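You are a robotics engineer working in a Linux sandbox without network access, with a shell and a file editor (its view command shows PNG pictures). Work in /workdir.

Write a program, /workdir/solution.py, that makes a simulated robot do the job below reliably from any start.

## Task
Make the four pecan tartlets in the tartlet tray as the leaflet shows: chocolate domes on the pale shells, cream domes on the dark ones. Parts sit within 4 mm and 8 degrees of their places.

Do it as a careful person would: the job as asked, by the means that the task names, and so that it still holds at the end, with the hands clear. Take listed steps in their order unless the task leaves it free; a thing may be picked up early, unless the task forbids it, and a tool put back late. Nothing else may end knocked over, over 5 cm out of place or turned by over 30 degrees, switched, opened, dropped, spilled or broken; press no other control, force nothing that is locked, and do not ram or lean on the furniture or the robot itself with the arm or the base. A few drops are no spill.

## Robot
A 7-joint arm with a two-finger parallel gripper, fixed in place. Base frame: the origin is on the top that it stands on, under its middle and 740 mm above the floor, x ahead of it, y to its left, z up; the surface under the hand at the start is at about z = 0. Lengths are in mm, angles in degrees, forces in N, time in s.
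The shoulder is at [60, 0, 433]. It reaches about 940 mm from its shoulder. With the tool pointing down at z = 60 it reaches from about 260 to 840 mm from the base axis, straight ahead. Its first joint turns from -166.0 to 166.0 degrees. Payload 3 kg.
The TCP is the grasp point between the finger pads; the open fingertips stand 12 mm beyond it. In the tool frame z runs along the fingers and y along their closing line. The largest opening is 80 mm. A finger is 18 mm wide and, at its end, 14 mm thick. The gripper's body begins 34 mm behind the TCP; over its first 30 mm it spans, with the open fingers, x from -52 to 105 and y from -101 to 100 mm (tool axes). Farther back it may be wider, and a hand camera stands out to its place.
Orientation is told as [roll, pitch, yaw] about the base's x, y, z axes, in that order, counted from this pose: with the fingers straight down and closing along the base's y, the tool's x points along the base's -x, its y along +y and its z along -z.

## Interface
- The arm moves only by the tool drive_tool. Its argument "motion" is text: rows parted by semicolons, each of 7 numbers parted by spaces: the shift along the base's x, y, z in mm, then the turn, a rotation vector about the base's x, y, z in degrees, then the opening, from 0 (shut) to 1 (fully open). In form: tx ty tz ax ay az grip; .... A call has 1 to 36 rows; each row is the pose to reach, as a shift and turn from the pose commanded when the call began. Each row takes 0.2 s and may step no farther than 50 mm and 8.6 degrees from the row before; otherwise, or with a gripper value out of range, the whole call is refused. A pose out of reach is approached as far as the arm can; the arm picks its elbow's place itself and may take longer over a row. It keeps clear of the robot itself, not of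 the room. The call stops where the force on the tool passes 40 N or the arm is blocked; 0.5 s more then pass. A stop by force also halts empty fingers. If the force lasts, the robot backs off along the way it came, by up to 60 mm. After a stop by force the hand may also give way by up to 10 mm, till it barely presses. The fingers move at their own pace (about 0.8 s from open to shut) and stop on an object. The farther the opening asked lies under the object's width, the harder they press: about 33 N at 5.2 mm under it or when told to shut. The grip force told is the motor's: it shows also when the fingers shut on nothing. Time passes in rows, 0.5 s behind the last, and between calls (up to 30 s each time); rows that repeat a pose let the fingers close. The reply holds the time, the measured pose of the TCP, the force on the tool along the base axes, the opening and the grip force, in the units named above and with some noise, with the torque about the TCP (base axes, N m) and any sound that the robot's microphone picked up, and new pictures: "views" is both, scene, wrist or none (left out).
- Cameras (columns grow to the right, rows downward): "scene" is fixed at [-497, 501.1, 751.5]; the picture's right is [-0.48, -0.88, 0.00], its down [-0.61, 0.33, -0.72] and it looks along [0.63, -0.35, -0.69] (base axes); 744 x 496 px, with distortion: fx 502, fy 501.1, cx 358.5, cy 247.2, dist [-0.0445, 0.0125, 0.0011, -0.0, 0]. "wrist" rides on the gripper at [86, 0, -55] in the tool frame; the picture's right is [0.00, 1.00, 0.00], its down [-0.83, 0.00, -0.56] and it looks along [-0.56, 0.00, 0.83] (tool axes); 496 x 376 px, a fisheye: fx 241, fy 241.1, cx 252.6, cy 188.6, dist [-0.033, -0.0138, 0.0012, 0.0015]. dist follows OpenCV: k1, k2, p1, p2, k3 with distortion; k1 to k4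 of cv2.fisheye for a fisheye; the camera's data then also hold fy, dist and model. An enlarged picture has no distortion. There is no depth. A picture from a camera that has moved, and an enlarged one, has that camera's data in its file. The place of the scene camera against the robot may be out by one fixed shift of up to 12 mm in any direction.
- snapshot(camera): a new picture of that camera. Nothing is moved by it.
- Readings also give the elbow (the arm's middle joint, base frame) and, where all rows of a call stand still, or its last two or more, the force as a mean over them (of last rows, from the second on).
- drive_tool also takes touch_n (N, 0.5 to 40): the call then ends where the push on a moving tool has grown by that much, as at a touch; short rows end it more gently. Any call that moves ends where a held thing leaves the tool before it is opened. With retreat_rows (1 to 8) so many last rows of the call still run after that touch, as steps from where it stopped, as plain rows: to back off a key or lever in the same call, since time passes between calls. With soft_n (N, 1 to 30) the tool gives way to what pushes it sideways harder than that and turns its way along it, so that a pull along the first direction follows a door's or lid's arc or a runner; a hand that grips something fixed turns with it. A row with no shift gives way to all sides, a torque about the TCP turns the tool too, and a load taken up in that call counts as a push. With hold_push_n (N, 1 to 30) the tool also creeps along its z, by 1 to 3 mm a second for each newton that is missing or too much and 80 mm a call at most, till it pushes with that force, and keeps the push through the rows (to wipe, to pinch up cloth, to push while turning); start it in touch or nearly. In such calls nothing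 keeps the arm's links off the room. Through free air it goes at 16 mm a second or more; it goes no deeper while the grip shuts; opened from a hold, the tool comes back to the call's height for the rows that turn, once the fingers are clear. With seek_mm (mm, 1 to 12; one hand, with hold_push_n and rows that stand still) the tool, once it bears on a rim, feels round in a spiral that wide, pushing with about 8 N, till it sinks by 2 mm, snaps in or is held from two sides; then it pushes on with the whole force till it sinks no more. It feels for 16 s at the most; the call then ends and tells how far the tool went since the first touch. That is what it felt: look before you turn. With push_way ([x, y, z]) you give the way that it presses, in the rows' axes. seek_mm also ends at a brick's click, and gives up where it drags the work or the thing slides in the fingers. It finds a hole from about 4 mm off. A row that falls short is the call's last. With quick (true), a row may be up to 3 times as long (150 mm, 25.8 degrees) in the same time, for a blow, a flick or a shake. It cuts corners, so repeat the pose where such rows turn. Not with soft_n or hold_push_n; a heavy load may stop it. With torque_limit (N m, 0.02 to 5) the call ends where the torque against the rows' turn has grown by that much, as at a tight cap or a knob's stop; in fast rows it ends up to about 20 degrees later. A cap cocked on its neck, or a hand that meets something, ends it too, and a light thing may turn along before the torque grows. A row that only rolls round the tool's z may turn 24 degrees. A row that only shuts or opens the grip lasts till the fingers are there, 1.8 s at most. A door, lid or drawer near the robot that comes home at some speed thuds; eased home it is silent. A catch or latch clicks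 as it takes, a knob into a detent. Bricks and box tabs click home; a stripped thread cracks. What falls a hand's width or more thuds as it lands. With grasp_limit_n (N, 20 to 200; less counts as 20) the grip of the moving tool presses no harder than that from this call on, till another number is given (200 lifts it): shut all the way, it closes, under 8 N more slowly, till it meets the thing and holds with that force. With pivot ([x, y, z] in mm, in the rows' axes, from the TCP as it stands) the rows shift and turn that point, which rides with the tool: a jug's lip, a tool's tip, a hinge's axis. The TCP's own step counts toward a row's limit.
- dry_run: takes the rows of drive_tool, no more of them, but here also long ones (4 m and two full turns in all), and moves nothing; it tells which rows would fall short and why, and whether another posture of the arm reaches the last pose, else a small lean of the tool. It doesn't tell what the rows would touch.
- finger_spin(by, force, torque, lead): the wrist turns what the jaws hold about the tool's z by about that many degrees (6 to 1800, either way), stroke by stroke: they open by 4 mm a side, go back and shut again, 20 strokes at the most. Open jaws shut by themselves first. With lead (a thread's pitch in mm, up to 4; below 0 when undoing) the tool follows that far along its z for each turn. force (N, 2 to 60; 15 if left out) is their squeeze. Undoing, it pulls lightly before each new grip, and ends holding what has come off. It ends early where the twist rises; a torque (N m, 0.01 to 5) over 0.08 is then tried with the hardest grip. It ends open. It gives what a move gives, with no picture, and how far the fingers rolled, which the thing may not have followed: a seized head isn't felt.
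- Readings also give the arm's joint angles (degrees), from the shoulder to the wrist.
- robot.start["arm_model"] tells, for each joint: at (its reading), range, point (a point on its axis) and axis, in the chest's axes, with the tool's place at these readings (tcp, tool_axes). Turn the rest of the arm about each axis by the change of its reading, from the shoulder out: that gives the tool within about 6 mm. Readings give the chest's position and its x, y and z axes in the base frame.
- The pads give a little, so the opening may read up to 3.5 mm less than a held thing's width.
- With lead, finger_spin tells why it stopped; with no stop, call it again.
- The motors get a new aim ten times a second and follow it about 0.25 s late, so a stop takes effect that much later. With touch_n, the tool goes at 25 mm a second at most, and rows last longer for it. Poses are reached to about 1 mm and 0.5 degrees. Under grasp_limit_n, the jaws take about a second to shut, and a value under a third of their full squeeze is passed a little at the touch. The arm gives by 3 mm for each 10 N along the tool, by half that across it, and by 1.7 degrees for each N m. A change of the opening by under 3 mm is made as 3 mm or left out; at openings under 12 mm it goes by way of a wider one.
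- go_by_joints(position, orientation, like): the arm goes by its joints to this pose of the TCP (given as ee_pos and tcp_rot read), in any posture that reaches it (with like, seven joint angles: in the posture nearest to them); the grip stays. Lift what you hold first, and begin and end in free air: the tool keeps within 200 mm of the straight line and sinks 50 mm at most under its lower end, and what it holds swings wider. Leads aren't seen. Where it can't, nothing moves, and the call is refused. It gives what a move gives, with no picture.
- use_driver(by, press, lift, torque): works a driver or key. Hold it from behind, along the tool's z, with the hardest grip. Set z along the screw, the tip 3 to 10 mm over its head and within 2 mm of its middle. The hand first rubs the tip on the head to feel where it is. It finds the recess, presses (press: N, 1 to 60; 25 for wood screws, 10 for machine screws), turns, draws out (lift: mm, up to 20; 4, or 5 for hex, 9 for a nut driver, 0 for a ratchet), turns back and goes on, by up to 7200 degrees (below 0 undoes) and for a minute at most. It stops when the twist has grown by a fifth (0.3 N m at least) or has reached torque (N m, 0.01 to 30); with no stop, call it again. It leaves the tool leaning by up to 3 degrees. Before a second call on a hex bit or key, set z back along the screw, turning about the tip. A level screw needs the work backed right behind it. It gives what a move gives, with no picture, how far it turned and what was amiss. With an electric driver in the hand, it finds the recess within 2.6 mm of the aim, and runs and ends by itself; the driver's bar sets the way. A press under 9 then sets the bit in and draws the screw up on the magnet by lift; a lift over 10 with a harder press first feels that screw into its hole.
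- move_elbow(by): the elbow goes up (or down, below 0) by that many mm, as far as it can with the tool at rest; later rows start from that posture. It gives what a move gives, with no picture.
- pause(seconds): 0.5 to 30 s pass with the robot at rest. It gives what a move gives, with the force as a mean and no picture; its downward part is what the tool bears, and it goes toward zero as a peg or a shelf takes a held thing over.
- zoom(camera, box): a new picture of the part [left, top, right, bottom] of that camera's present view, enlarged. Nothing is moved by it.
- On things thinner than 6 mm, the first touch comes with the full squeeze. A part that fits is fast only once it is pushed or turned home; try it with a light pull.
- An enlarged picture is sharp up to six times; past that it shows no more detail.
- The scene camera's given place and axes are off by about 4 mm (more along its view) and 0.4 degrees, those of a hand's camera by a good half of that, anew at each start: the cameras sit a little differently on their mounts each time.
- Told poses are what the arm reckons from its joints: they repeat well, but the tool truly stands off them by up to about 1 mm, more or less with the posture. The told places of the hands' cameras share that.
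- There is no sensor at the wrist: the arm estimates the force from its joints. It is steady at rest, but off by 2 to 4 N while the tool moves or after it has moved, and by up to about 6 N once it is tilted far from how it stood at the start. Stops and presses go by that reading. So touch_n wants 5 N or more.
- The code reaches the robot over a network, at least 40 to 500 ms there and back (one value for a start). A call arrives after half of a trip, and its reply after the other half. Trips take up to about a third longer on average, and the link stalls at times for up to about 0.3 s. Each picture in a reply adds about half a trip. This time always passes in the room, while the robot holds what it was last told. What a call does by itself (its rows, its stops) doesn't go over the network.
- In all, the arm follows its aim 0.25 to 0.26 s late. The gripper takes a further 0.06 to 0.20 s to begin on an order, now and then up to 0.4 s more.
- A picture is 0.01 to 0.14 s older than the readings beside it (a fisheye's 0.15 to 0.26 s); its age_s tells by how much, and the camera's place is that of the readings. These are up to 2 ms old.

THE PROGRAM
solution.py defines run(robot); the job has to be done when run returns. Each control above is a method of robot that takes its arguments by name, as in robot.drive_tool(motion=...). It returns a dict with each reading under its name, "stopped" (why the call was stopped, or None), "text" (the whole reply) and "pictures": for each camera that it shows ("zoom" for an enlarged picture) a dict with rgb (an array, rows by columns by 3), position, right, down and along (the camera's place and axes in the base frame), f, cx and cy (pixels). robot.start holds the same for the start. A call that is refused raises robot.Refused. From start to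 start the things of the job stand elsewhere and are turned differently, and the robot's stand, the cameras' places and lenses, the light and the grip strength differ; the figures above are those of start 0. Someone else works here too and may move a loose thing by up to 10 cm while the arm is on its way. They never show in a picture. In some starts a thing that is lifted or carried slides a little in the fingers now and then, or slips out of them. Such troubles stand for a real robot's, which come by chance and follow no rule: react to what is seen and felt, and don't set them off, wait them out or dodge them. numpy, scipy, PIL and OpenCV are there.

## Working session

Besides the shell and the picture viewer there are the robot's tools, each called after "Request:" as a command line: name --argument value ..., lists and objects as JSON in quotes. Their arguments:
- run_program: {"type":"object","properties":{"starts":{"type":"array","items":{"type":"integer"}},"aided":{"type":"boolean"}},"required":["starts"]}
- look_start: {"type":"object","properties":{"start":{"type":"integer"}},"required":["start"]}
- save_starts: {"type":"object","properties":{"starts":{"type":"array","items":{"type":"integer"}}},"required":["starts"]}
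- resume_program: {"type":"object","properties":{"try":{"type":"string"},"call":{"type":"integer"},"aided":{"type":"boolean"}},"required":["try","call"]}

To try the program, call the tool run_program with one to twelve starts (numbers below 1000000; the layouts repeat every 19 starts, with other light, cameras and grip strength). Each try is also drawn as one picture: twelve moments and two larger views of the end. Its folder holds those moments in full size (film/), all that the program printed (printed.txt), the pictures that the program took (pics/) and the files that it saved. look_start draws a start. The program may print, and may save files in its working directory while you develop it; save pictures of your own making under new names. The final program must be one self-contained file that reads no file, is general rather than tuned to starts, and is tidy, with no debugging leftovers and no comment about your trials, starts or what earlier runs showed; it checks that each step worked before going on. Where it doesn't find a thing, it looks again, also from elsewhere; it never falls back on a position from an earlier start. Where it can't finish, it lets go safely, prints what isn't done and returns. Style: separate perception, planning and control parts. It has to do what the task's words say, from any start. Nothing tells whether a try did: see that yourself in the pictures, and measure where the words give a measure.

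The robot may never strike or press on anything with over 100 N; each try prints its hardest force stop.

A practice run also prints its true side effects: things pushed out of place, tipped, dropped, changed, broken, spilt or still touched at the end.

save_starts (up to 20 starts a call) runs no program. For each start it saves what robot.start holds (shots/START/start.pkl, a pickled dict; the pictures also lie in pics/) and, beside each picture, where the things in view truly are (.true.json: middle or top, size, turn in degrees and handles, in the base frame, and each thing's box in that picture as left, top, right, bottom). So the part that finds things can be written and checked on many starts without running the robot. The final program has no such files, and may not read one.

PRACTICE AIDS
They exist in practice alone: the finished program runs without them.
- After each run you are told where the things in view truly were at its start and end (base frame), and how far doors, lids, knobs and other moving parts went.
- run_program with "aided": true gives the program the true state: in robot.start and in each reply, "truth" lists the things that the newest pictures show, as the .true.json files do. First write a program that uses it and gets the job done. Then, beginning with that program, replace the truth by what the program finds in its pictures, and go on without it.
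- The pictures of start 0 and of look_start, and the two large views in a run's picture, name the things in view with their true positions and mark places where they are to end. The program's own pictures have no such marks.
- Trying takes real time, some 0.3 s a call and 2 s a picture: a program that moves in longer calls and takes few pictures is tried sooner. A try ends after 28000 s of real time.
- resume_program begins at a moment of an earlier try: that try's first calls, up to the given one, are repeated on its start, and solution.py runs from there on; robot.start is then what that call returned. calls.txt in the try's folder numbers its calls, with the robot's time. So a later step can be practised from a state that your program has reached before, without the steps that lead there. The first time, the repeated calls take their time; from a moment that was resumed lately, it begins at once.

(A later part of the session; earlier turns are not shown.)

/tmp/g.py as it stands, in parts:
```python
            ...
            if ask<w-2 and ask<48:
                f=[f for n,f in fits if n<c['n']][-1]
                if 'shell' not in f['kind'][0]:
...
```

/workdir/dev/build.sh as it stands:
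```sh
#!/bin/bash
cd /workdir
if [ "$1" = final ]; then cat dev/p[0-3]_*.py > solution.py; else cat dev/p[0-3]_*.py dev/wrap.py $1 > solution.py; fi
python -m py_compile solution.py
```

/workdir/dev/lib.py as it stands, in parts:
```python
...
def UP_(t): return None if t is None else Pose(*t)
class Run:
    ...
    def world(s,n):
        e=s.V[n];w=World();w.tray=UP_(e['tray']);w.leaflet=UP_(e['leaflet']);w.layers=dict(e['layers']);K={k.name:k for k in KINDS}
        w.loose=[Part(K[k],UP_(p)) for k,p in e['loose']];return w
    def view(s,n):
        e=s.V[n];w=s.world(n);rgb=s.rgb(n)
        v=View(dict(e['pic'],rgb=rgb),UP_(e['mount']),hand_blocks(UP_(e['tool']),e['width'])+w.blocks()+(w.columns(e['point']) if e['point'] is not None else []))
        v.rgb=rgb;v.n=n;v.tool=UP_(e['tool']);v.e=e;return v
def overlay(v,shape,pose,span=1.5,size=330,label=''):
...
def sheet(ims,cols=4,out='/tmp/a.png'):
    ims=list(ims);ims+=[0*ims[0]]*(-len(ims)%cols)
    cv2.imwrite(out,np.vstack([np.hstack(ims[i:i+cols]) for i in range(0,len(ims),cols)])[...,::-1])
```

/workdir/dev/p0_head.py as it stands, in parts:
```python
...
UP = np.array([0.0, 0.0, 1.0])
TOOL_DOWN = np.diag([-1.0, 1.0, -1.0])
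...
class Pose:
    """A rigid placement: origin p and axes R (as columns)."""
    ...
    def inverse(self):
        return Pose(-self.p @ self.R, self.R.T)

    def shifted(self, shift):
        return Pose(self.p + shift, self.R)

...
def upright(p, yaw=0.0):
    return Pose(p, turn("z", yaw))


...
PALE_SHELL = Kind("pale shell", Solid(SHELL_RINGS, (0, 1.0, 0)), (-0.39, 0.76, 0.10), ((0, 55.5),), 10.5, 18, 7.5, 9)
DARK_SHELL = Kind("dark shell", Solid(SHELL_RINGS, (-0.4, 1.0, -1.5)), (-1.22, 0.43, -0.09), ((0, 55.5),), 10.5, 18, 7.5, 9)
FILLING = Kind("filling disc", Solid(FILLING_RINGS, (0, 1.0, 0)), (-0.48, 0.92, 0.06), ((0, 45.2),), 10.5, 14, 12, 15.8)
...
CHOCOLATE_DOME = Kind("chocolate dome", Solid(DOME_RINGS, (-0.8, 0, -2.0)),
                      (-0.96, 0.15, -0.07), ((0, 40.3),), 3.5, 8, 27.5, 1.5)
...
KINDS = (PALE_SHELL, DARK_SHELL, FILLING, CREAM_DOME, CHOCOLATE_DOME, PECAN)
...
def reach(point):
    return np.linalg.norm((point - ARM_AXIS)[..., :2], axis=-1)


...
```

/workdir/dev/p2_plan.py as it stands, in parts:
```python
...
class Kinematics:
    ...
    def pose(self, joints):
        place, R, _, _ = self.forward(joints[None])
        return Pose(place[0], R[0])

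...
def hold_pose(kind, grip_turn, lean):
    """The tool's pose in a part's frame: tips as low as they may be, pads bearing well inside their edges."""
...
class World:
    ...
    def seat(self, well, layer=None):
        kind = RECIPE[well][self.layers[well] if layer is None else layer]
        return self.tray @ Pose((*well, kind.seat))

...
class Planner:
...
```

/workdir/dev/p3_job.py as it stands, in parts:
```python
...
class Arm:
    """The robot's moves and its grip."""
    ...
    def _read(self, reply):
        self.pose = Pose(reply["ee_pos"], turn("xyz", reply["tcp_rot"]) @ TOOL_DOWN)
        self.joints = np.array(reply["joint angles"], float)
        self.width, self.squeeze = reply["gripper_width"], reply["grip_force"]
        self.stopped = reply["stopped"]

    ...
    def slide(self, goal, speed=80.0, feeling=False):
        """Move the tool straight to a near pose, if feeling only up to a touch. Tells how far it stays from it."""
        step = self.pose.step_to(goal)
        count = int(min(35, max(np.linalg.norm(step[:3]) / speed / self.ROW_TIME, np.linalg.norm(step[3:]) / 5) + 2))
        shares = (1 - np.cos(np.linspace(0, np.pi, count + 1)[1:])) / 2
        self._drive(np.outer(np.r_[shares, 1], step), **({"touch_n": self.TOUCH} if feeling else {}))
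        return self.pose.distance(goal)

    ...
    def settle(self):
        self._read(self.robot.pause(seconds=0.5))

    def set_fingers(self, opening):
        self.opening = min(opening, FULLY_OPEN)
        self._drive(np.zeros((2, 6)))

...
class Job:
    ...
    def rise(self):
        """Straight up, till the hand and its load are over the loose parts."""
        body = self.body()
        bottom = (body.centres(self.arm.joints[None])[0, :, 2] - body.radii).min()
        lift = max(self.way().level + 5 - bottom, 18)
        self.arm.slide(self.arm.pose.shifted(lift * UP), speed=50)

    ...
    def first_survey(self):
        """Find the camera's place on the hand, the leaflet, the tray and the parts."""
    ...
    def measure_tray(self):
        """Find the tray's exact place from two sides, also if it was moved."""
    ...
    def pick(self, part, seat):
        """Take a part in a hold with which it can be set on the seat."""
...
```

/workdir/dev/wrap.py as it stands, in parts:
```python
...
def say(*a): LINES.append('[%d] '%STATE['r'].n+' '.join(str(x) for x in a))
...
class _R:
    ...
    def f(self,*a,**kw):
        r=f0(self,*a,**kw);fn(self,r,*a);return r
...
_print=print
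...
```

```bash
cd /workdir; sed -i "s/f=\[f for n,f in fits if n<c\['n'\]\]\[-1\]/f=([dict(kind=['free'])]+[f for n,f in fits if n<c['n']])[-1]/" /tmp/g.py; python /tmp/g.py
```

```text
runs/012_start1
   free 15.0>15.2/0.1N t1.7 | 15.0>14.8/0.0N t1.6
   filling disc 47.1>47.2/0.5N t1.2 | 46.7>45.2/3.7N t1.5 | 46.3>45.2/4.9N t1.4 | 45.9>45.2/4.7N t1.2 | 45.5>46.0/2.9N t1.3 | 45.1>45.6/3.1N t1.3 | 44.7>45.2/5.3N t1.9 | 44.3>45.2/4.7N t1.3 | 43.9>40.6/25.3N t1.3!
runs/012_start2
   free 15.0>15.2/0.1N t1.6 | 15.0>15.5/0.1N t1.6
   filling disc 47.1>47.0/0.5N t1.2 | 46.7>47.4/0.1N t1.2 | 46.3>46.6/1.5N t1.2 | 45.9>46.2/1.5N t1.2 | 45.5>45.9/2.5N t1.1 | 45.1>45.9/3.4N t1.2 | 44.7>45.5/2.5N t1.2 | 44.3>45.5/2.9N t1.2 | 43.9>45.1/4.2N t1.2 | 43.5>44.8/5.7N t1.2 | 43.1>44.8/5.9N t1.2 | 42.7>44.8/6.1N t1.1 | 42.3>44.8/6.2N t1.2 | 41.9>44.0/8.0N t1.2 | 41.5>44.0/9.0N t1.6
runs/013_start2
   filling disc 43.0>44.8/5.5N t1.2 | 43.0>44.8/5.9N t1.4 | 43.0>44.8/6.5N t1.4 | 43.0>44.8/5.8N t1.4 | 43.0>44.8/6.3N t1.2 | 43.0>44.8/5.9N t1.2 | 43.0>44.8/6.6N t1.2 | 43.0>44.8/6.1N t1.2 | 43.0>44.8/6.0N t1.2 | 43.0>44.4/5.8N t1.2 | 43.0>44.4/6.8N t1.2 | 43.0>44.8/6.8N t1.3 | 43.0>44.8/5.7N t1.2 | 43.0>44.8/6.1N t1.2 | 43.0>44.4/5.7N t1.2
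   cream dome 38.5>40.0/4.1N t1.2 | 38.5>40.0/4.1N t1.7 | 38.5>39.6/4.6N t1.7 | 38.5>40.0/4.1N t1.1 | 38.5>39.6/4.7N t1.4 | 38.5>40.0/3.4N t1.4
   chocolate dome 38.5>41.1/8.7N t1.2 | 38.5>40.7/5.6N t1.2 | 38.5>39.6/2.7N t1.1
runs/013_start7
   filling disc 43.0>44.7/7.9N t1.8 | 43.0>44.7/6.3N t1.9 | 43.0>44.9/6.2N t1.6 | 43.0>44.7/6.0N t1.8 | 43.0>44.7/5.9N t1.8 | 43.0>44.7/5.6N t1.9 | 43.0>44.7/6.6N t1.9 | 43.0>44.7/5.8N t1.4 | 43.0>44.5/6.2N t1.9 | 43.0>44.7/6.0N t1.7 | 43.0>44.7/5.6N t1.7 | 43.0>44.8/6.0N t1.7 | 43.0>44.7/6.0N t1.9 | 43.0>44.7/6.1N t1.7 | 43.0>44.5/6.4N t1.6
   chocolate dome 38.5>41.2/11.2N t1.2 | 38.5>40.9/9.6N t1.1 | 38.5>40.9/10.7N t1.3
runs/014_start1
   filling disc 43.0>44.5/9.1N t1.9 | 43.0>44.5/8.7N t2.0 | 43.0>44.5/8.3N t1.3 | 43.0>44.1/9.6N t1.8 | 43.0>44.5/8.3N t2.1 | 43.0>44.5/7.9N t1.2 | 43.0>44.5/9.9N t1.2 | 43.0>44.5/10.4N t2.0 | 43.0>44.5/9.3N t2.0 | 43.0>41.7/0.3N t1.3 | 43.0>44.1/8.6N t1.3 | 43.0>44.1/8.5N t1.8 | 43.0>44.1/8.6N t2.0 | 43.0>41.0/3.3N t1.8! | 43.0>43.3/1.8N t1.3
   chocolate dome 38.5>40.6/14.6N t1.3 | 38.5>40.2/13.5N t1.7 | 38.5>40.6/11.3N t1.3
runs/015_start1 55.5>55.0/0.2 t2.00 | 55.1>55.0/0.1 t1.20 | 54.7>55.0/0.0 t1.20 | 54.1>54.2/0.1 t1.30 | 55.5>55.0/5.4 t1.50 | 55.5>55.0/6.2 t1.20 | 55.5>55.0/6.4 t1.20 | 55.5>55.0/6.1 t1.60 | 54.6>54.6/0.0 t1.20 | 54.6>54.6/0.1 t1.30 | 54.2>54.2/0.1 t1.30 | 54.6>55.0/0.1 t1.50
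runs/012_start1 56.6>56.6/0.5 t1.10 | 56.2>55.4/5.2 t1.10 | 55.8>55.4/5.7 t1.50 | 55.4>55.8/3.2 t1.20 | 55.0>55.8/3.7 t1.20 | 54.6>48.4/12.5 t1.30 | 54.2>53.8/0.1 t1.30 | 53.8>53.8/0.1 t1.30 | 56.6>56.9/0.1 t1.20 | 56.2>56.2/1.2 t1.10 | 55.8>55.0/5.4 t1.50 | 55.4>55.8/2.7 t1.20 | 55.0>55.8/3.0 t1.30 | 54.6>48.4/13.9 t1.30 | 54.2>54.2/0.1 t1.20 | 53.8>54.2/0.0 t1.30 | 56.6>56.9/0.1 t1.20 | 56.2>56.6/2.2 t1.30 | 55.8>56.2/2.9 t1.40 | 55.4>55.8/3.1 t1.30 | 55.0>55.8/3.5 t1.20 | 54.6>55.0/5.3 t1.50 | 54.2>55.0/6.9 t1.50 | 53.8>47.6/14.1 t1.30
runs/012_start2 56.6>57.0/0.1 t1.20 | 56.2>56.2/0.7 t1.30 | 55.8>56.2/1.8 t1.20 | 55.4>55.9/2.1 t1.20 | 55.0>55.9/3.0 t1.00 | 54.6>55.9/3.4 t1.10 | 54.2>55.5/4.6 t1.20 | 53.8>55.1/5.5 t1.20 | 56.6>57.0/0.1 t1.20 | 56.2>56.2/1.1 t1.00 | 55.8>55.1/4.9 t1.40 | 55.4>55.9/2.0 t1.20 | 55.0>55.5/2.6 t1.20 | 54.6>55.5/3.4 t1.20 | 54.2>53.6/0.0 t1.70 | 56.6>56.6/0.1 t1.00 | 56.2>56.6/0.1 t1.60 | 55.8>55.9/0.7 t1.20 | 55.4>55.5/2.2 t1.20 | 55.0>55.5/2.5 t1.20 | 54.6>55.1/2.7 t1.40 | 54.2>55.1/3.4 t1.20 | 53.8>63.6/0.0 t1.80
["clock: 58.7\nee_pos: [478.0, 116.1, 31.3]\ntcp_rot: [0.0, -8.0, 147.3]\nwrist_force: [0.3, 1.0, -0.2]\nmean force: [0.04, 1.0, 0.11]\nft_torque: [0.07, -0.06, 0.05]\ngripper_width: 55.0\ngrip_force: 0.2\njoint angles: [12.1, 39.5, 4.2, 137.0, 19.9, 9.5, -151.6]\nelbow: [317.1, 62.1, 624.9]\njoints allow a turn about the tool's z of: [300.0, -120.0]\nchest position: [0.1, 0.1, 433.0]\nchest axes: [[1.0, 0.0, 0.0], [0.0, 1.0, 0.0], [0.0, 0.0, 1.0]]"]
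```

```bash
cd /workdir; cat > dev/x_grip2.py <<'E'
import dataclasses
def _rows(self,ops,wiggle=0,**kw):
    rows=['0 0 %.3f 0 0 0 %.5f'%(wiggle*((len(ops)-1-i)%2),o/80) for i,o in enumerate(ops)]
    self.opening=ops[-1];self._read(self.robot.drive_tool(motion='; '.join(rows),**kw))
def _grip(self,width):
    part=STATE['part'];k=part.kind;yaw=(part.pose.inverse()@self.pose@Pose(R=TOOL_DOWN)).yaw
    g=part.pose@upright((0,0,0),yaw)@hold_pose(dataclasses.replace(k,tip_height=4),0,0)
    self.slide(g,30);self.slide(g,30)
    for mode in ('near','mid','far','ramp','wig','limit'):
        out=[]
        for ask in STATE['asks']:
            up={'near':ask+4,'far':ask+20}.get(mode,ask+9);self.set_fingers(up)
            if mode=='ramp': _rows(self,list(np.linspace(up,ask,13)[1:])+[ask])
            elif mode=='wig': _rows(self,[ask,ask,ask,ask],wiggle=0.3)
            elif mode=='limit': _rows(self,[ask,ask],grasp_limit_n=20)
            else: _rows(self,[ask,ask])
            st=self.stopped;w,f=self.width,self.squeeze;self.settle()
            out.append('%.1f>%.1f/%.1f'%(ask,w,f)+('(%.1f/%.1f)'%(self.width,self.squeeze) if abs(self.squeeze-f)>1.5 else '')+('!' if st else ''))
        say('EXP',k.name[:5],mode,*out)
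    _rows(self,[60,60],grasp_limit_n=200)
    return False
Arm.grip=_grip
def _work(self):
    self.first_survey();self.measure_tray();A=self.arm;Planner.LEANS=(0,8,15)
    for kind,asks in ((FILLING,(47,46.5,46,45.5,45,44.5,44,43.5,43,42)),(CHOCOLATE_DOME,(42,41.5,41,40.5,40,39.5,39,38))):
      for _ in range(3):
        part=min((p for p in self.world.loose if p.kind is kind),key=lambda p:(p.failures,abs(p.pose.p[1]+341) if kind is CHOCOLATE_DOME else abs(reach(p.middle)-450)));part.failures+=1
        STATE.update(part=part,asks=asks);ok=False
        try: self.pick(part,self.world.seat((45,57)).shifted(30*UP))
        except Trouble as t:
            ok='missed' in str(t)
            if not ok: _print(t)
        A.set_fingers(A.width+9);self.rise();A.set_fingers(80)
        if ok: break
Job.work=_work
E
dev/build.sh dev/x_grip2.py
```

```text
(no output)
```

Request:
run_program --starts '[1]' --aided true

```text
start 1: the program ran to its end; ended at 544 s after 390 calls; force stops 0; side effects: tl filling1 broken; picture: runs/016_start1/film.png
truly, at the start (base frame, mm): tartlet tray middle [328.0, 4.0, 8.0], turned -130.0 degrees; plain tartlet shell middle [641.0, 268.0, 16.0], turned 43.0 degrees; pecan filling disc middle [808.0, 275.0, 8.0], turned -112.0 degrees; chocolate dome middle [77.0, -459.0, 12.0], turned 165.0 degrees; pecan half middle [153.0, -146.0, 19.0], turned -129.0 degrees; cocoa tartlet shell middle [349.0, 249.0, 10.0], turned 0.0 degrees; pecan filling disc middle [416.0, 353.0, 8.0], turned -152.0 degrees; bourbon cream dome middle [279.0, -237.0, 12.0], turned 28.0 degrees; pecan half middle [102.0, -201.0, 19.0], turned -137.0 degrees; cocoa tartlet shell middle [477.0, 115.0, 16.0], turned -104.0 degrees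; pecan filling disc middle [579.0, -13.0, 8.0], turned -148.0 degrees; bourbon cream dome middle [216.0, -297.0, 13.0], turned 92.0 degrees; plain tartlet shell middle [536.0, 224.0, 16.0], turned 38.0 degrees; pecan filling disc middle [600.0, 173.0, 14.0], turned 171.0 degrees; chocolate dome middle [95.0, -341.0, 15.0], turned 57.0 degrees; pecan half middle [1.0, -311.0, 19.0], turned -137.0 degrees
truly, at the end (base frame, mm): tartlet tray middle [328.0, 4.0, 8.0], turned -130.0 degrees; plain tartlet shell middle [641.0, 268.0, 16.0], turned 43.0 degrees; pecan filling disc middle [808.0, 275.0, 8.0], turned -112.0 degrees; chocolate dome middle [77.0, -459.0, 12.0], turned 165.0 degrees; pecan half middle [153.0, -146.0, 19.0], turned -129.0 degrees; cocoa tartlet shell middle [349.0, 249.0, 10.0], turned 0.0 degrees; pecan filling disc middle [416.0, 353.0, 8.0], turned -152.0 degrees; bourbon cream dome middle [280.0, -238.0, 12.0], turned 29.0 degrees; pecan half middle [102.0, -201.0, 19.0], turned -137.0 degrees; cocoa tartlet shell middle [477.0, 115.0, 16.0], turned -104.0 degrees; pecan filling disc middle [579.0, -13.0, 8.0], turned -148.0 degrees; bourbon cream dome middle [217.0, -298.0, 13.0], turned 92.0 degrees; pecan half middle [52.0, -256.0, 19.0], turned -129.0 degrees; plain tartlet shell middle [536.0, 224.0, 16.0], turned 38.0 degrees; pecan filling disc middle [600.0, 173.0, 14.0], turned 171.0 degrees; chocolate dome middle [96.0, -341.0, 15.0], turned 56.0 degrees
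calls 390 clock 544.0 real 228 cpu 8
```

```bash
cd /workdir; grep EXP runs/016*/log.txt
```

```text
[74] EXP filli near 47.0>47.2/0.8 46.5>46.4/1.1 46.0>44.9/4.6 45.5>46.0/0.0 45.0>45.2/0.0 44.5>44.9/2.1 44.0>44.5/2.7 43.5>43.7/5.6! 43.0>43.7/5.1 42.0>43.3/5.7
[104] EXP filli mid 47.0>47.2/0.1 46.5>46.0/0.0 46.0>46.0/0.0 45.5>45.2/0.5 45.0>43.7/4.1 44.5>43.7/4.6 44.0>44.5/3.0 43.5>44.1/3.1 43.0>43.3/5.5 42.0>39.4/26.9(40.2/29.9)!
[134] EXP filli far 47.0>47.2/0.0 46.5>46.0/0.1 46.0>46.0/0.1 45.5>45.2/0.0 45.0>45.2/0.0 44.5>44.1/0.1 44.0>44.1/0.1 43.5>43.3/1.1 43.0>41.7/4.5 42.0>42.5/2.7
[164] EXP filli ramp 47.0>47.6/0.1 46.5>46.4/0.1 46.0>46.4/0.0 45.5>45.2/0.1 45.0>45.2/0.1 44.5>44.5/0.2 44.0>44.5/0.0 43.5>43.7/0.0 43.0>41.3/6.0 42.0>39.0/27.2(42.1/2.9)!
[194] EXP filli wig 47.0>46.8/0.1 46.5>46.8/0.1 46.0>46.0/0.0 45.5>46.0/0.1 45.0>44.9/0.0 44.5>44.9/0.2 44.0>44.1/0.0 43.5>44.1/0.1 43.0>43.3/0.9 42.0>41.3/5.3
[224] EXP filli limit 47.0>47.2/0.0 46.5>46.4/0.0 46.0>46.4/0.1 45.5>45.6/0.0 45.0>44.5/0.0 44.5>44.5/0.1 44.0>43.7/0.1 43.5>43.3/0.0 43.0>43.3/0.7 42.0>41.3/4.6
[266] EXP choco near 42.0>42.1/0.1 41.5>42.1/0.1 41.0>39.8/35.0 40.5>39.8/35.7! 40.0>40.6/15.7(41.3/5.3) 39.5>41.0/7.1 39.0>40.6/11.8 38.0>40.6/17.9
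[290] EXP choco mid 42.0>42.5/0.0 41.5>41.7/1.2 41.0>41.3/2.7 40.5>41.3/3.7 40.0>41.0/4.9 39.5>41.0/6.9 39.0>40.6/13.4 38.0>40.6/15.2
[314] EXP choco far 42.0>41.7/0.4 41.5>41.7/0.1 41.0>41.3/3.1 40.5>39.8/35.1! 40.0>41.3/5.3 39.5>41.0/6.8 39.0>40.6/14.0 38.0>40.6/18.1
[338] EXP choco ramp 42.0>42.5/0.1 41.5>41.7/1.3 41.0>41.3/3.0 40.5>39.8/35.5! 40.0>41.0/8.2 39.5>41.0/10.1 39.0>40.6/11.8 38.0>40.6/18.3
[362] EXP choco wig 42.0>42.5/0.1 41.5>41.7/1.0 41.0>41.3/3.0 40.5>39.8/35.3! 40.0>41.0/8.3 39.5>41.0/8.5 39.0>40.6/12.9 38.0>40.6/15.0
[386] EXP choco limit 42.0>42.5/0.1 41.5>41.7/1.3 41.0>41.3/2.8 40.5>39.8/35.0! 40.0>41.0/5.0 39.5>41.0/7.4 39.0>40.6/12.1 38.0>40.2/17.1
```

```bash
cd /workdir; cat > dev/x_grip3.py <<'E'
import dataclasses
def _grip(self,width):
    k=STATE['part'].kind;out=[]
    for ask in STATE['asks']:
        self.set_fingers(66);self.set_fingers(ask)
        st=self.stopped;w,f=self.width,self.squeeze;self._read(self.robot.pause(seconds=2))
        out.append('%.1f>%.1f/%.1f(%.1f/%.1f)'%(ask,w,f,self.width,self.squeeze)+('!' if st else ''))
        if self.squeeze<1: break
    _print(k.name[:5],*out)
    return False
Arm.grip=_grip
def _work(self):
    A=self.arm;A.set_fingers(0);A.settle();_print('shut',A.width,A.squeeze);A.set_fingers(80)
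    self.first_survey();self.measure_tray();Planner.LEANS=(0,8,15)
    for kind,asks in ((PALE_SHELL,np.arange(51.5,44,-.5)),(DARK_SHELL,np.arange(50.5,44,-.5)),(PALE_SHELL,[51.5]*8),(DARK_SHELL,[52]*8)):
      for _ in range(3):
        part=min((p for p in self.world.loose if p.kind is kind),key=lambda p:(p.failures,abs(reach(p.middle)-450)));part.failures+=1
        STATE.update(part=part,asks=asks);ok=False
        try: self.pick(part,self.world.seat((45,57)))
        except Trouble as t:
            ok='missed' in str(t)
            if not ok: _print(t)
        A.set_fingers(66);self.rise();A.set_fingers(80)
        if ok: break
Job.work=_work
E
dev/build.sh dev/x_grip3.py
```

```text
(no output)
```

Request:
run_program --starts '[1]' --aided true

```text
start 1: the program ran to its end; ended at 211 s after 141 calls; force stops 0; side effects: tl shell0 broken; tl shell1 broken; tl shell2 broken; tl shell3 broken; picture: runs/017_start1/film.png
truly, at the start (base frame, mm): tartlet tray middle [328.0, 4.0, 8.0], turned -130.0 degrees; plain tartlet shell middle [641.0, 268.0, 16.0], turned 43.0 degrees; pecan filling disc middle [808.0, 275.0, 8.0], turned -112.0 degrees; chocolate dome middle [77.0, -459.0, 12.0], turned 165.0 degrees; pecan half middle [153.0, -146.0, 19.0], turned -129.0 degrees; cocoa tartlet shell middle [349.0, 249.0, 10.0], turned 0.0 degrees; pecan filling disc middle [416.0, 353.0, 8.0], turned -152.0 degrees; bourbon cream dome middle [279.0, -237.0, 12.0], turned 28.0 degrees; pecan half middle [102.0, -201.0, 19.0], turned -137.0 degrees; cocoa tartlet shell middle [477.0, 115.0, 16.0], turned -104.0 degrees; pecan filling disc middle [579.0, -13.0, 8.0], turned -148.0 degrees; bourbon cream dome middle [216.0, -297.0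, 13.0], turned 92.0 degrees; plain tartlet shell middle [536.0, 224.0, 16.0], turned 38.0 degrees; pecan filling disc middle [600.0, 173.0, 14.0], turned 171.0 degrees; chocolate dome middle [95.0, -341.0, 15.0], turned 57.0 degrees; pecan half middle [1.0, -311.0, 19.0], turned -137.0 degrees
truly, at the end (base frame, mm): tartlet tray middle [328.0, 4.0, 8.0], turned -130.0 degrees; plain tartlet shell middle [641.0, 268.0, 16.0], turned 43.0 degrees; pecan filling disc middle [808.0, 275.0, 8.0], turned -112.0 degrees; pecan half middle [153.0, -146.0, 19.0], turned -129.0 degrees; cocoa tartlet shell middle [349.0, 249.0, 10.0], turned -1.0 degrees; pecan filling disc middle [416.0, 353.0, 8.0], turned -152.0 degrees; pecan half middle [102.0, -201.0, 19.0], turned -137.0 degrees; cocoa tartlet shell middle [539.0, 137.0, 16.0], turned -113.0 degrees; pecan filling disc middle [579.0, -13.0, 8.0], turned -148.0 degrees; plain tartlet shell middle [535.0, 225.0, 16.0], turned 39.0 degrees; pecan filling disc middle [600.0, 173.0, 14.0], turned 171.0 degrees; shell board middle [559.0, 191.0, 3.0], turned -135.0 degrees
shut 0.0 30.1
pale  51.5>51.9/0.1(51.9/0.0)!
a dark shell is not where it was seen
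dark  50.5>49.9/12.4(49.9/12.2)! 50.0>50.7/7.2(50.7/7.4) 49.5>50.3/7.8(50.3/7.7) 49.0>50.3/7.9(50.3/8.6) 48.5>49.9/11.2(49.9/10.2) 48.0>49.9/12.4(49.9/11.8) 47.5>48.8/9.3(48.8/8.8) 47.0>48.8/10.3(48.8/10.4) 46.5>48.0/11.3(48.0/11.7) 46.0>47.6/10.4(47.6/11.0) 45.5>47.2/14.0(47.2/14.0) 45.0>46.4/11.0(46.4/10.5) 44.5>46.0/12.3(46.0/12.0)
pale  51.5>46.0/16.1(51.9/0.0)!
dark  52.0>46.4/17.0(51.9/0.1)!
calls 141 clock 211.1 real 102 cpu 9
```

```bash
cd /workdir; cat > dev/x_grip4.py <<'E'
def _rows(self,ops,wiggle=0,**kw):
    rows=['0 0 %.3f 0 0 0 %.5f'%(wiggle*((len(ops)-1-i)%2),o/80) for i,o in enumerate(ops)]
    self.opening=ops[-1];self._read(self.robot.drive_tool(motion='; '.join(rows),**kw))
def _grip(self,width):
    k=STATE['part'].kind
    for ask in (56.8,56.5,56.2,55.9,55.6):
        out=[]
        for mode in ('near','mid','far','one','ramp','limit')*2:
            up={'near':ask+3.6,'far':ask+16}.get(mode,ask+8);_rows(self,[up],grasp_limit_n=200)
            if mode=='ramp': _rows(self,list(np.linspace(up,ask,13)[1:])+[ask])
            elif mode=='one': _rows(self,[ask])
            elif mode=='limit': _rows(self,[ask,ask],grasp_limit_n=20)
            else: _rows(self,[ask,ask])
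            st=self.stopped;w,f=self.width,self.squeeze
            out.append('%s %.1f/%.1f'%(mode[0],w,f)+('!' if st else ''))
        say('EXP',k.name[:4],ask,'|',' '.join(out))
    return False
Arm.grip=_grip
def _work(self):
    A=self.arm;A.set_fingers(0);A.settle();_print('shut',A.width,A.squeeze);A.set_fingers(80)
    self.first_survey();self.measure_tray();Planner.LEANS=(0,8,15)
    for kind in (PALE_SHELL,DARK_SHELL,PALE_SHELL):
      for _ in range(3):
        part=min((p for p in self.world.loose if p.kind is kind),key=lambda p:(p.failures,abs(reach(p.middle)-450)));part.failures+=1
        STATE.update(part=part);ok=False
        try: self.pick(part,self.world.seat((45,57)))
        except Trouble as t:
            ok='missed' in str(t)
            if not ok: _print(t)
        A.set_fingers(66);self.rise();A.set_fingers(80)
        if ok: break
Job.work=_work
E
dev/build.sh dev/x_grip4.py
```

```text
(no output)
```

Request:
run_program --starts '[1]'

```text
start 1: the program ran to its end; ended at 614 s after 435 calls; force stops 0; side effects: tl shell0 broken; tl shell2 broken; picture: runs/018_start1/film.png
truly, at the start (base frame, mm): tartlet tray middle [328.0, 4.0, 8.0], turned -130.0 degrees; plain tartlet shell middle [641.0, 268.0, 16.0], turned 43.0 degrees; pecan filling disc middle [808.0, 275.0, 8.0], turned -112.0 degrees; chocolate dome middle [77.0, -459.0, 12.0], turned 165.0 degrees; pecan half middle [153.0, -146.0, 19.0], turned -129.0 degrees; cocoa tartlet shell middle [349.0, 249.0, 10.0], turned 0.0 degrees; pecan filling disc middle [416.0, 353.0, 8.0], turned -152.0 degrees; bourbon cream dome middle [279.0, -237.0, 12.0], turned 28.0 degrees; pecan half middle [102.0, -201.0, 19.0], turned -137.0 degrees;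 cocoa tartlet shell middle [477.0, 115.0, 16.0], turned -104.0 degrees; pecan filling disc middle [579.0, -13.0, 8.0], turned -148.0 degrees; bourbon cream dome middle [216.0, -297.0, 13.0], turned 92.0 degrees; plain tartlet shell middle [536.0, 224.0, 16.0], turned 38.0 degrees; pecan filling disc middle [600.0, 173.0, 14.0], turned 171.0 degrees; chocolate dome middle [95.0, -341.0, 15.0], turned 57.0 degrees; pecan half middle [1.0, -311.0, 19.0], turned -137.0 degrees
truly, at the end (base frame, mm): tartlet tray middle [328.0, 4.0, 8.0], turned -130.0 degrees; plain tartlet shell middle [641.0, 267.0, 16.0], turned 43.0 degrees; pecan filling disc middle [808.0, 275.0, 8.0], turned -112.0 degrees; chocolate dome middle [77.0, -459.0, 12.0], turned 165.0 degrees; pecan half middle [153.0, -146.0, 19.0], turned -129.0 degrees; cocoa tartlet shell middle [349.0, 249.0, 10.0], turned 0.0 degrees; pecan filling disc middle [416.0, 353.0, 8.0], turned -152.0 degrees; bourbon cream dome middle [279.0, -237.0, 12.0], turned 28.0 degrees; pecan half middle [102.0, -201.0, 19.0], turned -137.0 degrees; cocoa tartlet shell middle [477.0, 117.0, 16.0], turned -103.0 degrees; pecan filling disc middle [579.0, -13.0, 8.0], turned -148.0 degrees; bourbon cream dome middle [216.0, -297.0, 13.0], turned 92.0 degrees; plain tartlet shell middle [536.0, 224.0, 16.0], turned 39.0 degrees; pecan filling disc middle [600.0, 173.0, 14.0], turned 171.0 degrees; chocolate dome middle [95.0, -341.0, 15.0], turned 57.0 degrees; pecan half middle [1.0, -311.0, 19.0], turned -137.0 degrees
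shut 0.0 30.1
calls 435 clock 614.2 real 222 cpu 9
```

```bash
cd /workdir; grep EXP runs/018*/log.txt
```

```text
[69] EXP pale 56.8 | n 56.9/0.0 m 56.9/0.1 f 56.9/0.0 o 56.9/0.0 r 56.2/0.0 l 56.9/0.1 n 56.9/0.1 m 56.9/0.1 f 56.9/0.0 o 56.9/0.0 r 56.2/0.1 l 56.9/0.0
[93] EXP pale 56.5 | n 56.2/0.1 m 56.2/0.1 f 56.2/0.0 o 56.2/0.1 r 58.1/0.1 l 56.2/0.1 n 56.2/0.1 m 56.2/0.0 f 56.2/0.0 o 56.2/0.0 r 58.1/0.0 l 56.2/0.0
[117] EXP pale 56.2 | n 56.2/0.0 m 56.2/0.0 f 56.2/0.1 o 56.2/0.1 r 58.1/0.0 l 56.2/0.0 n 56.2/0.0 m 56.2/0.1 f 56.2/0.1 o 56.2/0.0 r 58.1/0.1 l 56.2/0.1
[141] EXP pale 55.9 | n 56.2/0.1 m 56.2/0.2 f 56.2/0.1 o 56.2/0.1 r 55.4/1.6 l 55.8/1.0 n 55.8/0.9 m 55.8/0.5 f 55.8/0.0 o 55.8/0.0 r 55.4/1.8 l 56.6/0.1
[165] EXP pale 55.6 | n 55.8/1.1 m 55.8/0.1 f 55.8/0.1 o 55.8/0.0 r 55.4/1.9 l 55.8/1.6 n 55.8/0.4 m 55.8/0.1 f 55.8/0.0 o 55.8/0.1 r 55.4/1.8 l 55.8/2.1
[203] EXP dark 56.8 | n 56.9/0.0 m 56.9/0.0 f 56.9/0.0 o 56.9/0.0 r 56.2/1.4 l 57.3/0.0 n 57.3/0.0 m 57.3/0.1 f 57.3/0.0 o 57.3/0.1 r 56.6/0.7 l 56.9/0.1
[227] EXP dark 56.5 | n 56.9/0.3 m 56.9/0.5 f 56.9/0.2 o 56.9/0.0 r 56.2/1.7 l 56.6/0.8 n 56.6/0.3 m 56.9/0.9 f 56.9/0.0 o 56.9/0.0 r 56.2/1.5 l 56.6/1.2
[251] EXP dark 56.2 | n 56.6/0.8 m 55.4/5.8 f 56.6/0.5 o 56.6/1.2 r 56.2/2.0 l 56.6/1.0 n 56.6/0.5 m 56.6/0.2 f 56.6/0.0 o 56.6/0.0 r 55.4/0.0 l 56.6/0.1
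[275] EXP dark 55.9 | n 55.8/0.0 m 55.8/0.1 f 55.8/0.0 o 55.8/0.0 r 57.7/0.1 l 55.4/0.1 n 55.4/0.0 m 55.4/0.0 f 55.4/0.2 o 55.4/0.0 r 57.3/0.1 l 55.8/0.2
[299] EXP dark 55.6 | n 55.8/0.0 m 55.8/0.0 f 55.8/0.0 o 55.8/0.0 r 54.6/0.0 l 55.8/0.1 n 55.8/0.1 m 55.8/0.0 f 55.8/0.1 o 55.8/0.0 r 54.6/0.0 l 55.8/0.0
[336] EXP pale 56.8 | n 56.9/0.4 m 56.9/0.3 f 56.9/0.1 o 56.9/0.1 r 56.2/1.9 l 56.6/0.7 n 56.6/0.6 m 56.9/0.3 f 56.9/0.3 o 56.9/0.2 r 56.2/1.3 l 57.3/0.0
[360] EXP pale 56.5 | n 56.6/1.3 m 56.6/0.2 f 56.9/0.2 o 56.9/0.1 r 56.2/2.0 l 56.6/0.9 n 56.6/0.3 m 56.9/0.8 f 56.9/0.4 o 56.9/0.1 r 56.2/2.1 l 56.6/0.8
[384] EXP pale 56.2 | n 56.6/0.7 m 55.4/5.2 f 56.6/0.7 o 56.6/0.1 r 55.4/0.1 l 56.6/0.0 n 56.6/0.1 m 56.6/0.1 f 56.6/0.0 o 56.6/0.0 r 55.4/0.1 l 56.6/0.1
[408] EXP pale 55.9 | n 55.4/0.1 m 55.4/0.0 f 55.4/0.1 o 55.4/0.0 r 57.3/0.1 l 55.4/0.1 n 55.4/0.2 m 55.4/0.1 f 55.4/0.0 o 55.4/0.1 r 57.3/0.1 l 55.8/0.0
[432] EXP pale 55.6 | n 55.8/0.2 m 55.8/0.1 f 55.8/0.0 o 55.8/0.1 r 54.6/0.1 l 55.8/0.1 n 55.8/0.0 m 55.8/0.1 f 55.8/0.0 o 55.8/0.0 r 54.6/0.0 l 56.2/0.0
```

```bash
cd /workdir
cat > /tmp/d3.py <<'E'
exec(open('/workdir/dev/lib.py').read())
R=Run('015');ims=[]
for n in (179,182,184,188,464,477,483,494,498,504,508,514):
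    f=[f for f in R.fits if f['views'][-1]==n][0];k=[k for k in KINDS if k.name==f['kind'][0]][0]
    ims.append(overlay(R.view(n),k.shape,UP_(f['pose']),size=380))
sheet(ims)
E
python /tmp/d3.py
```

```text
(no output)
```

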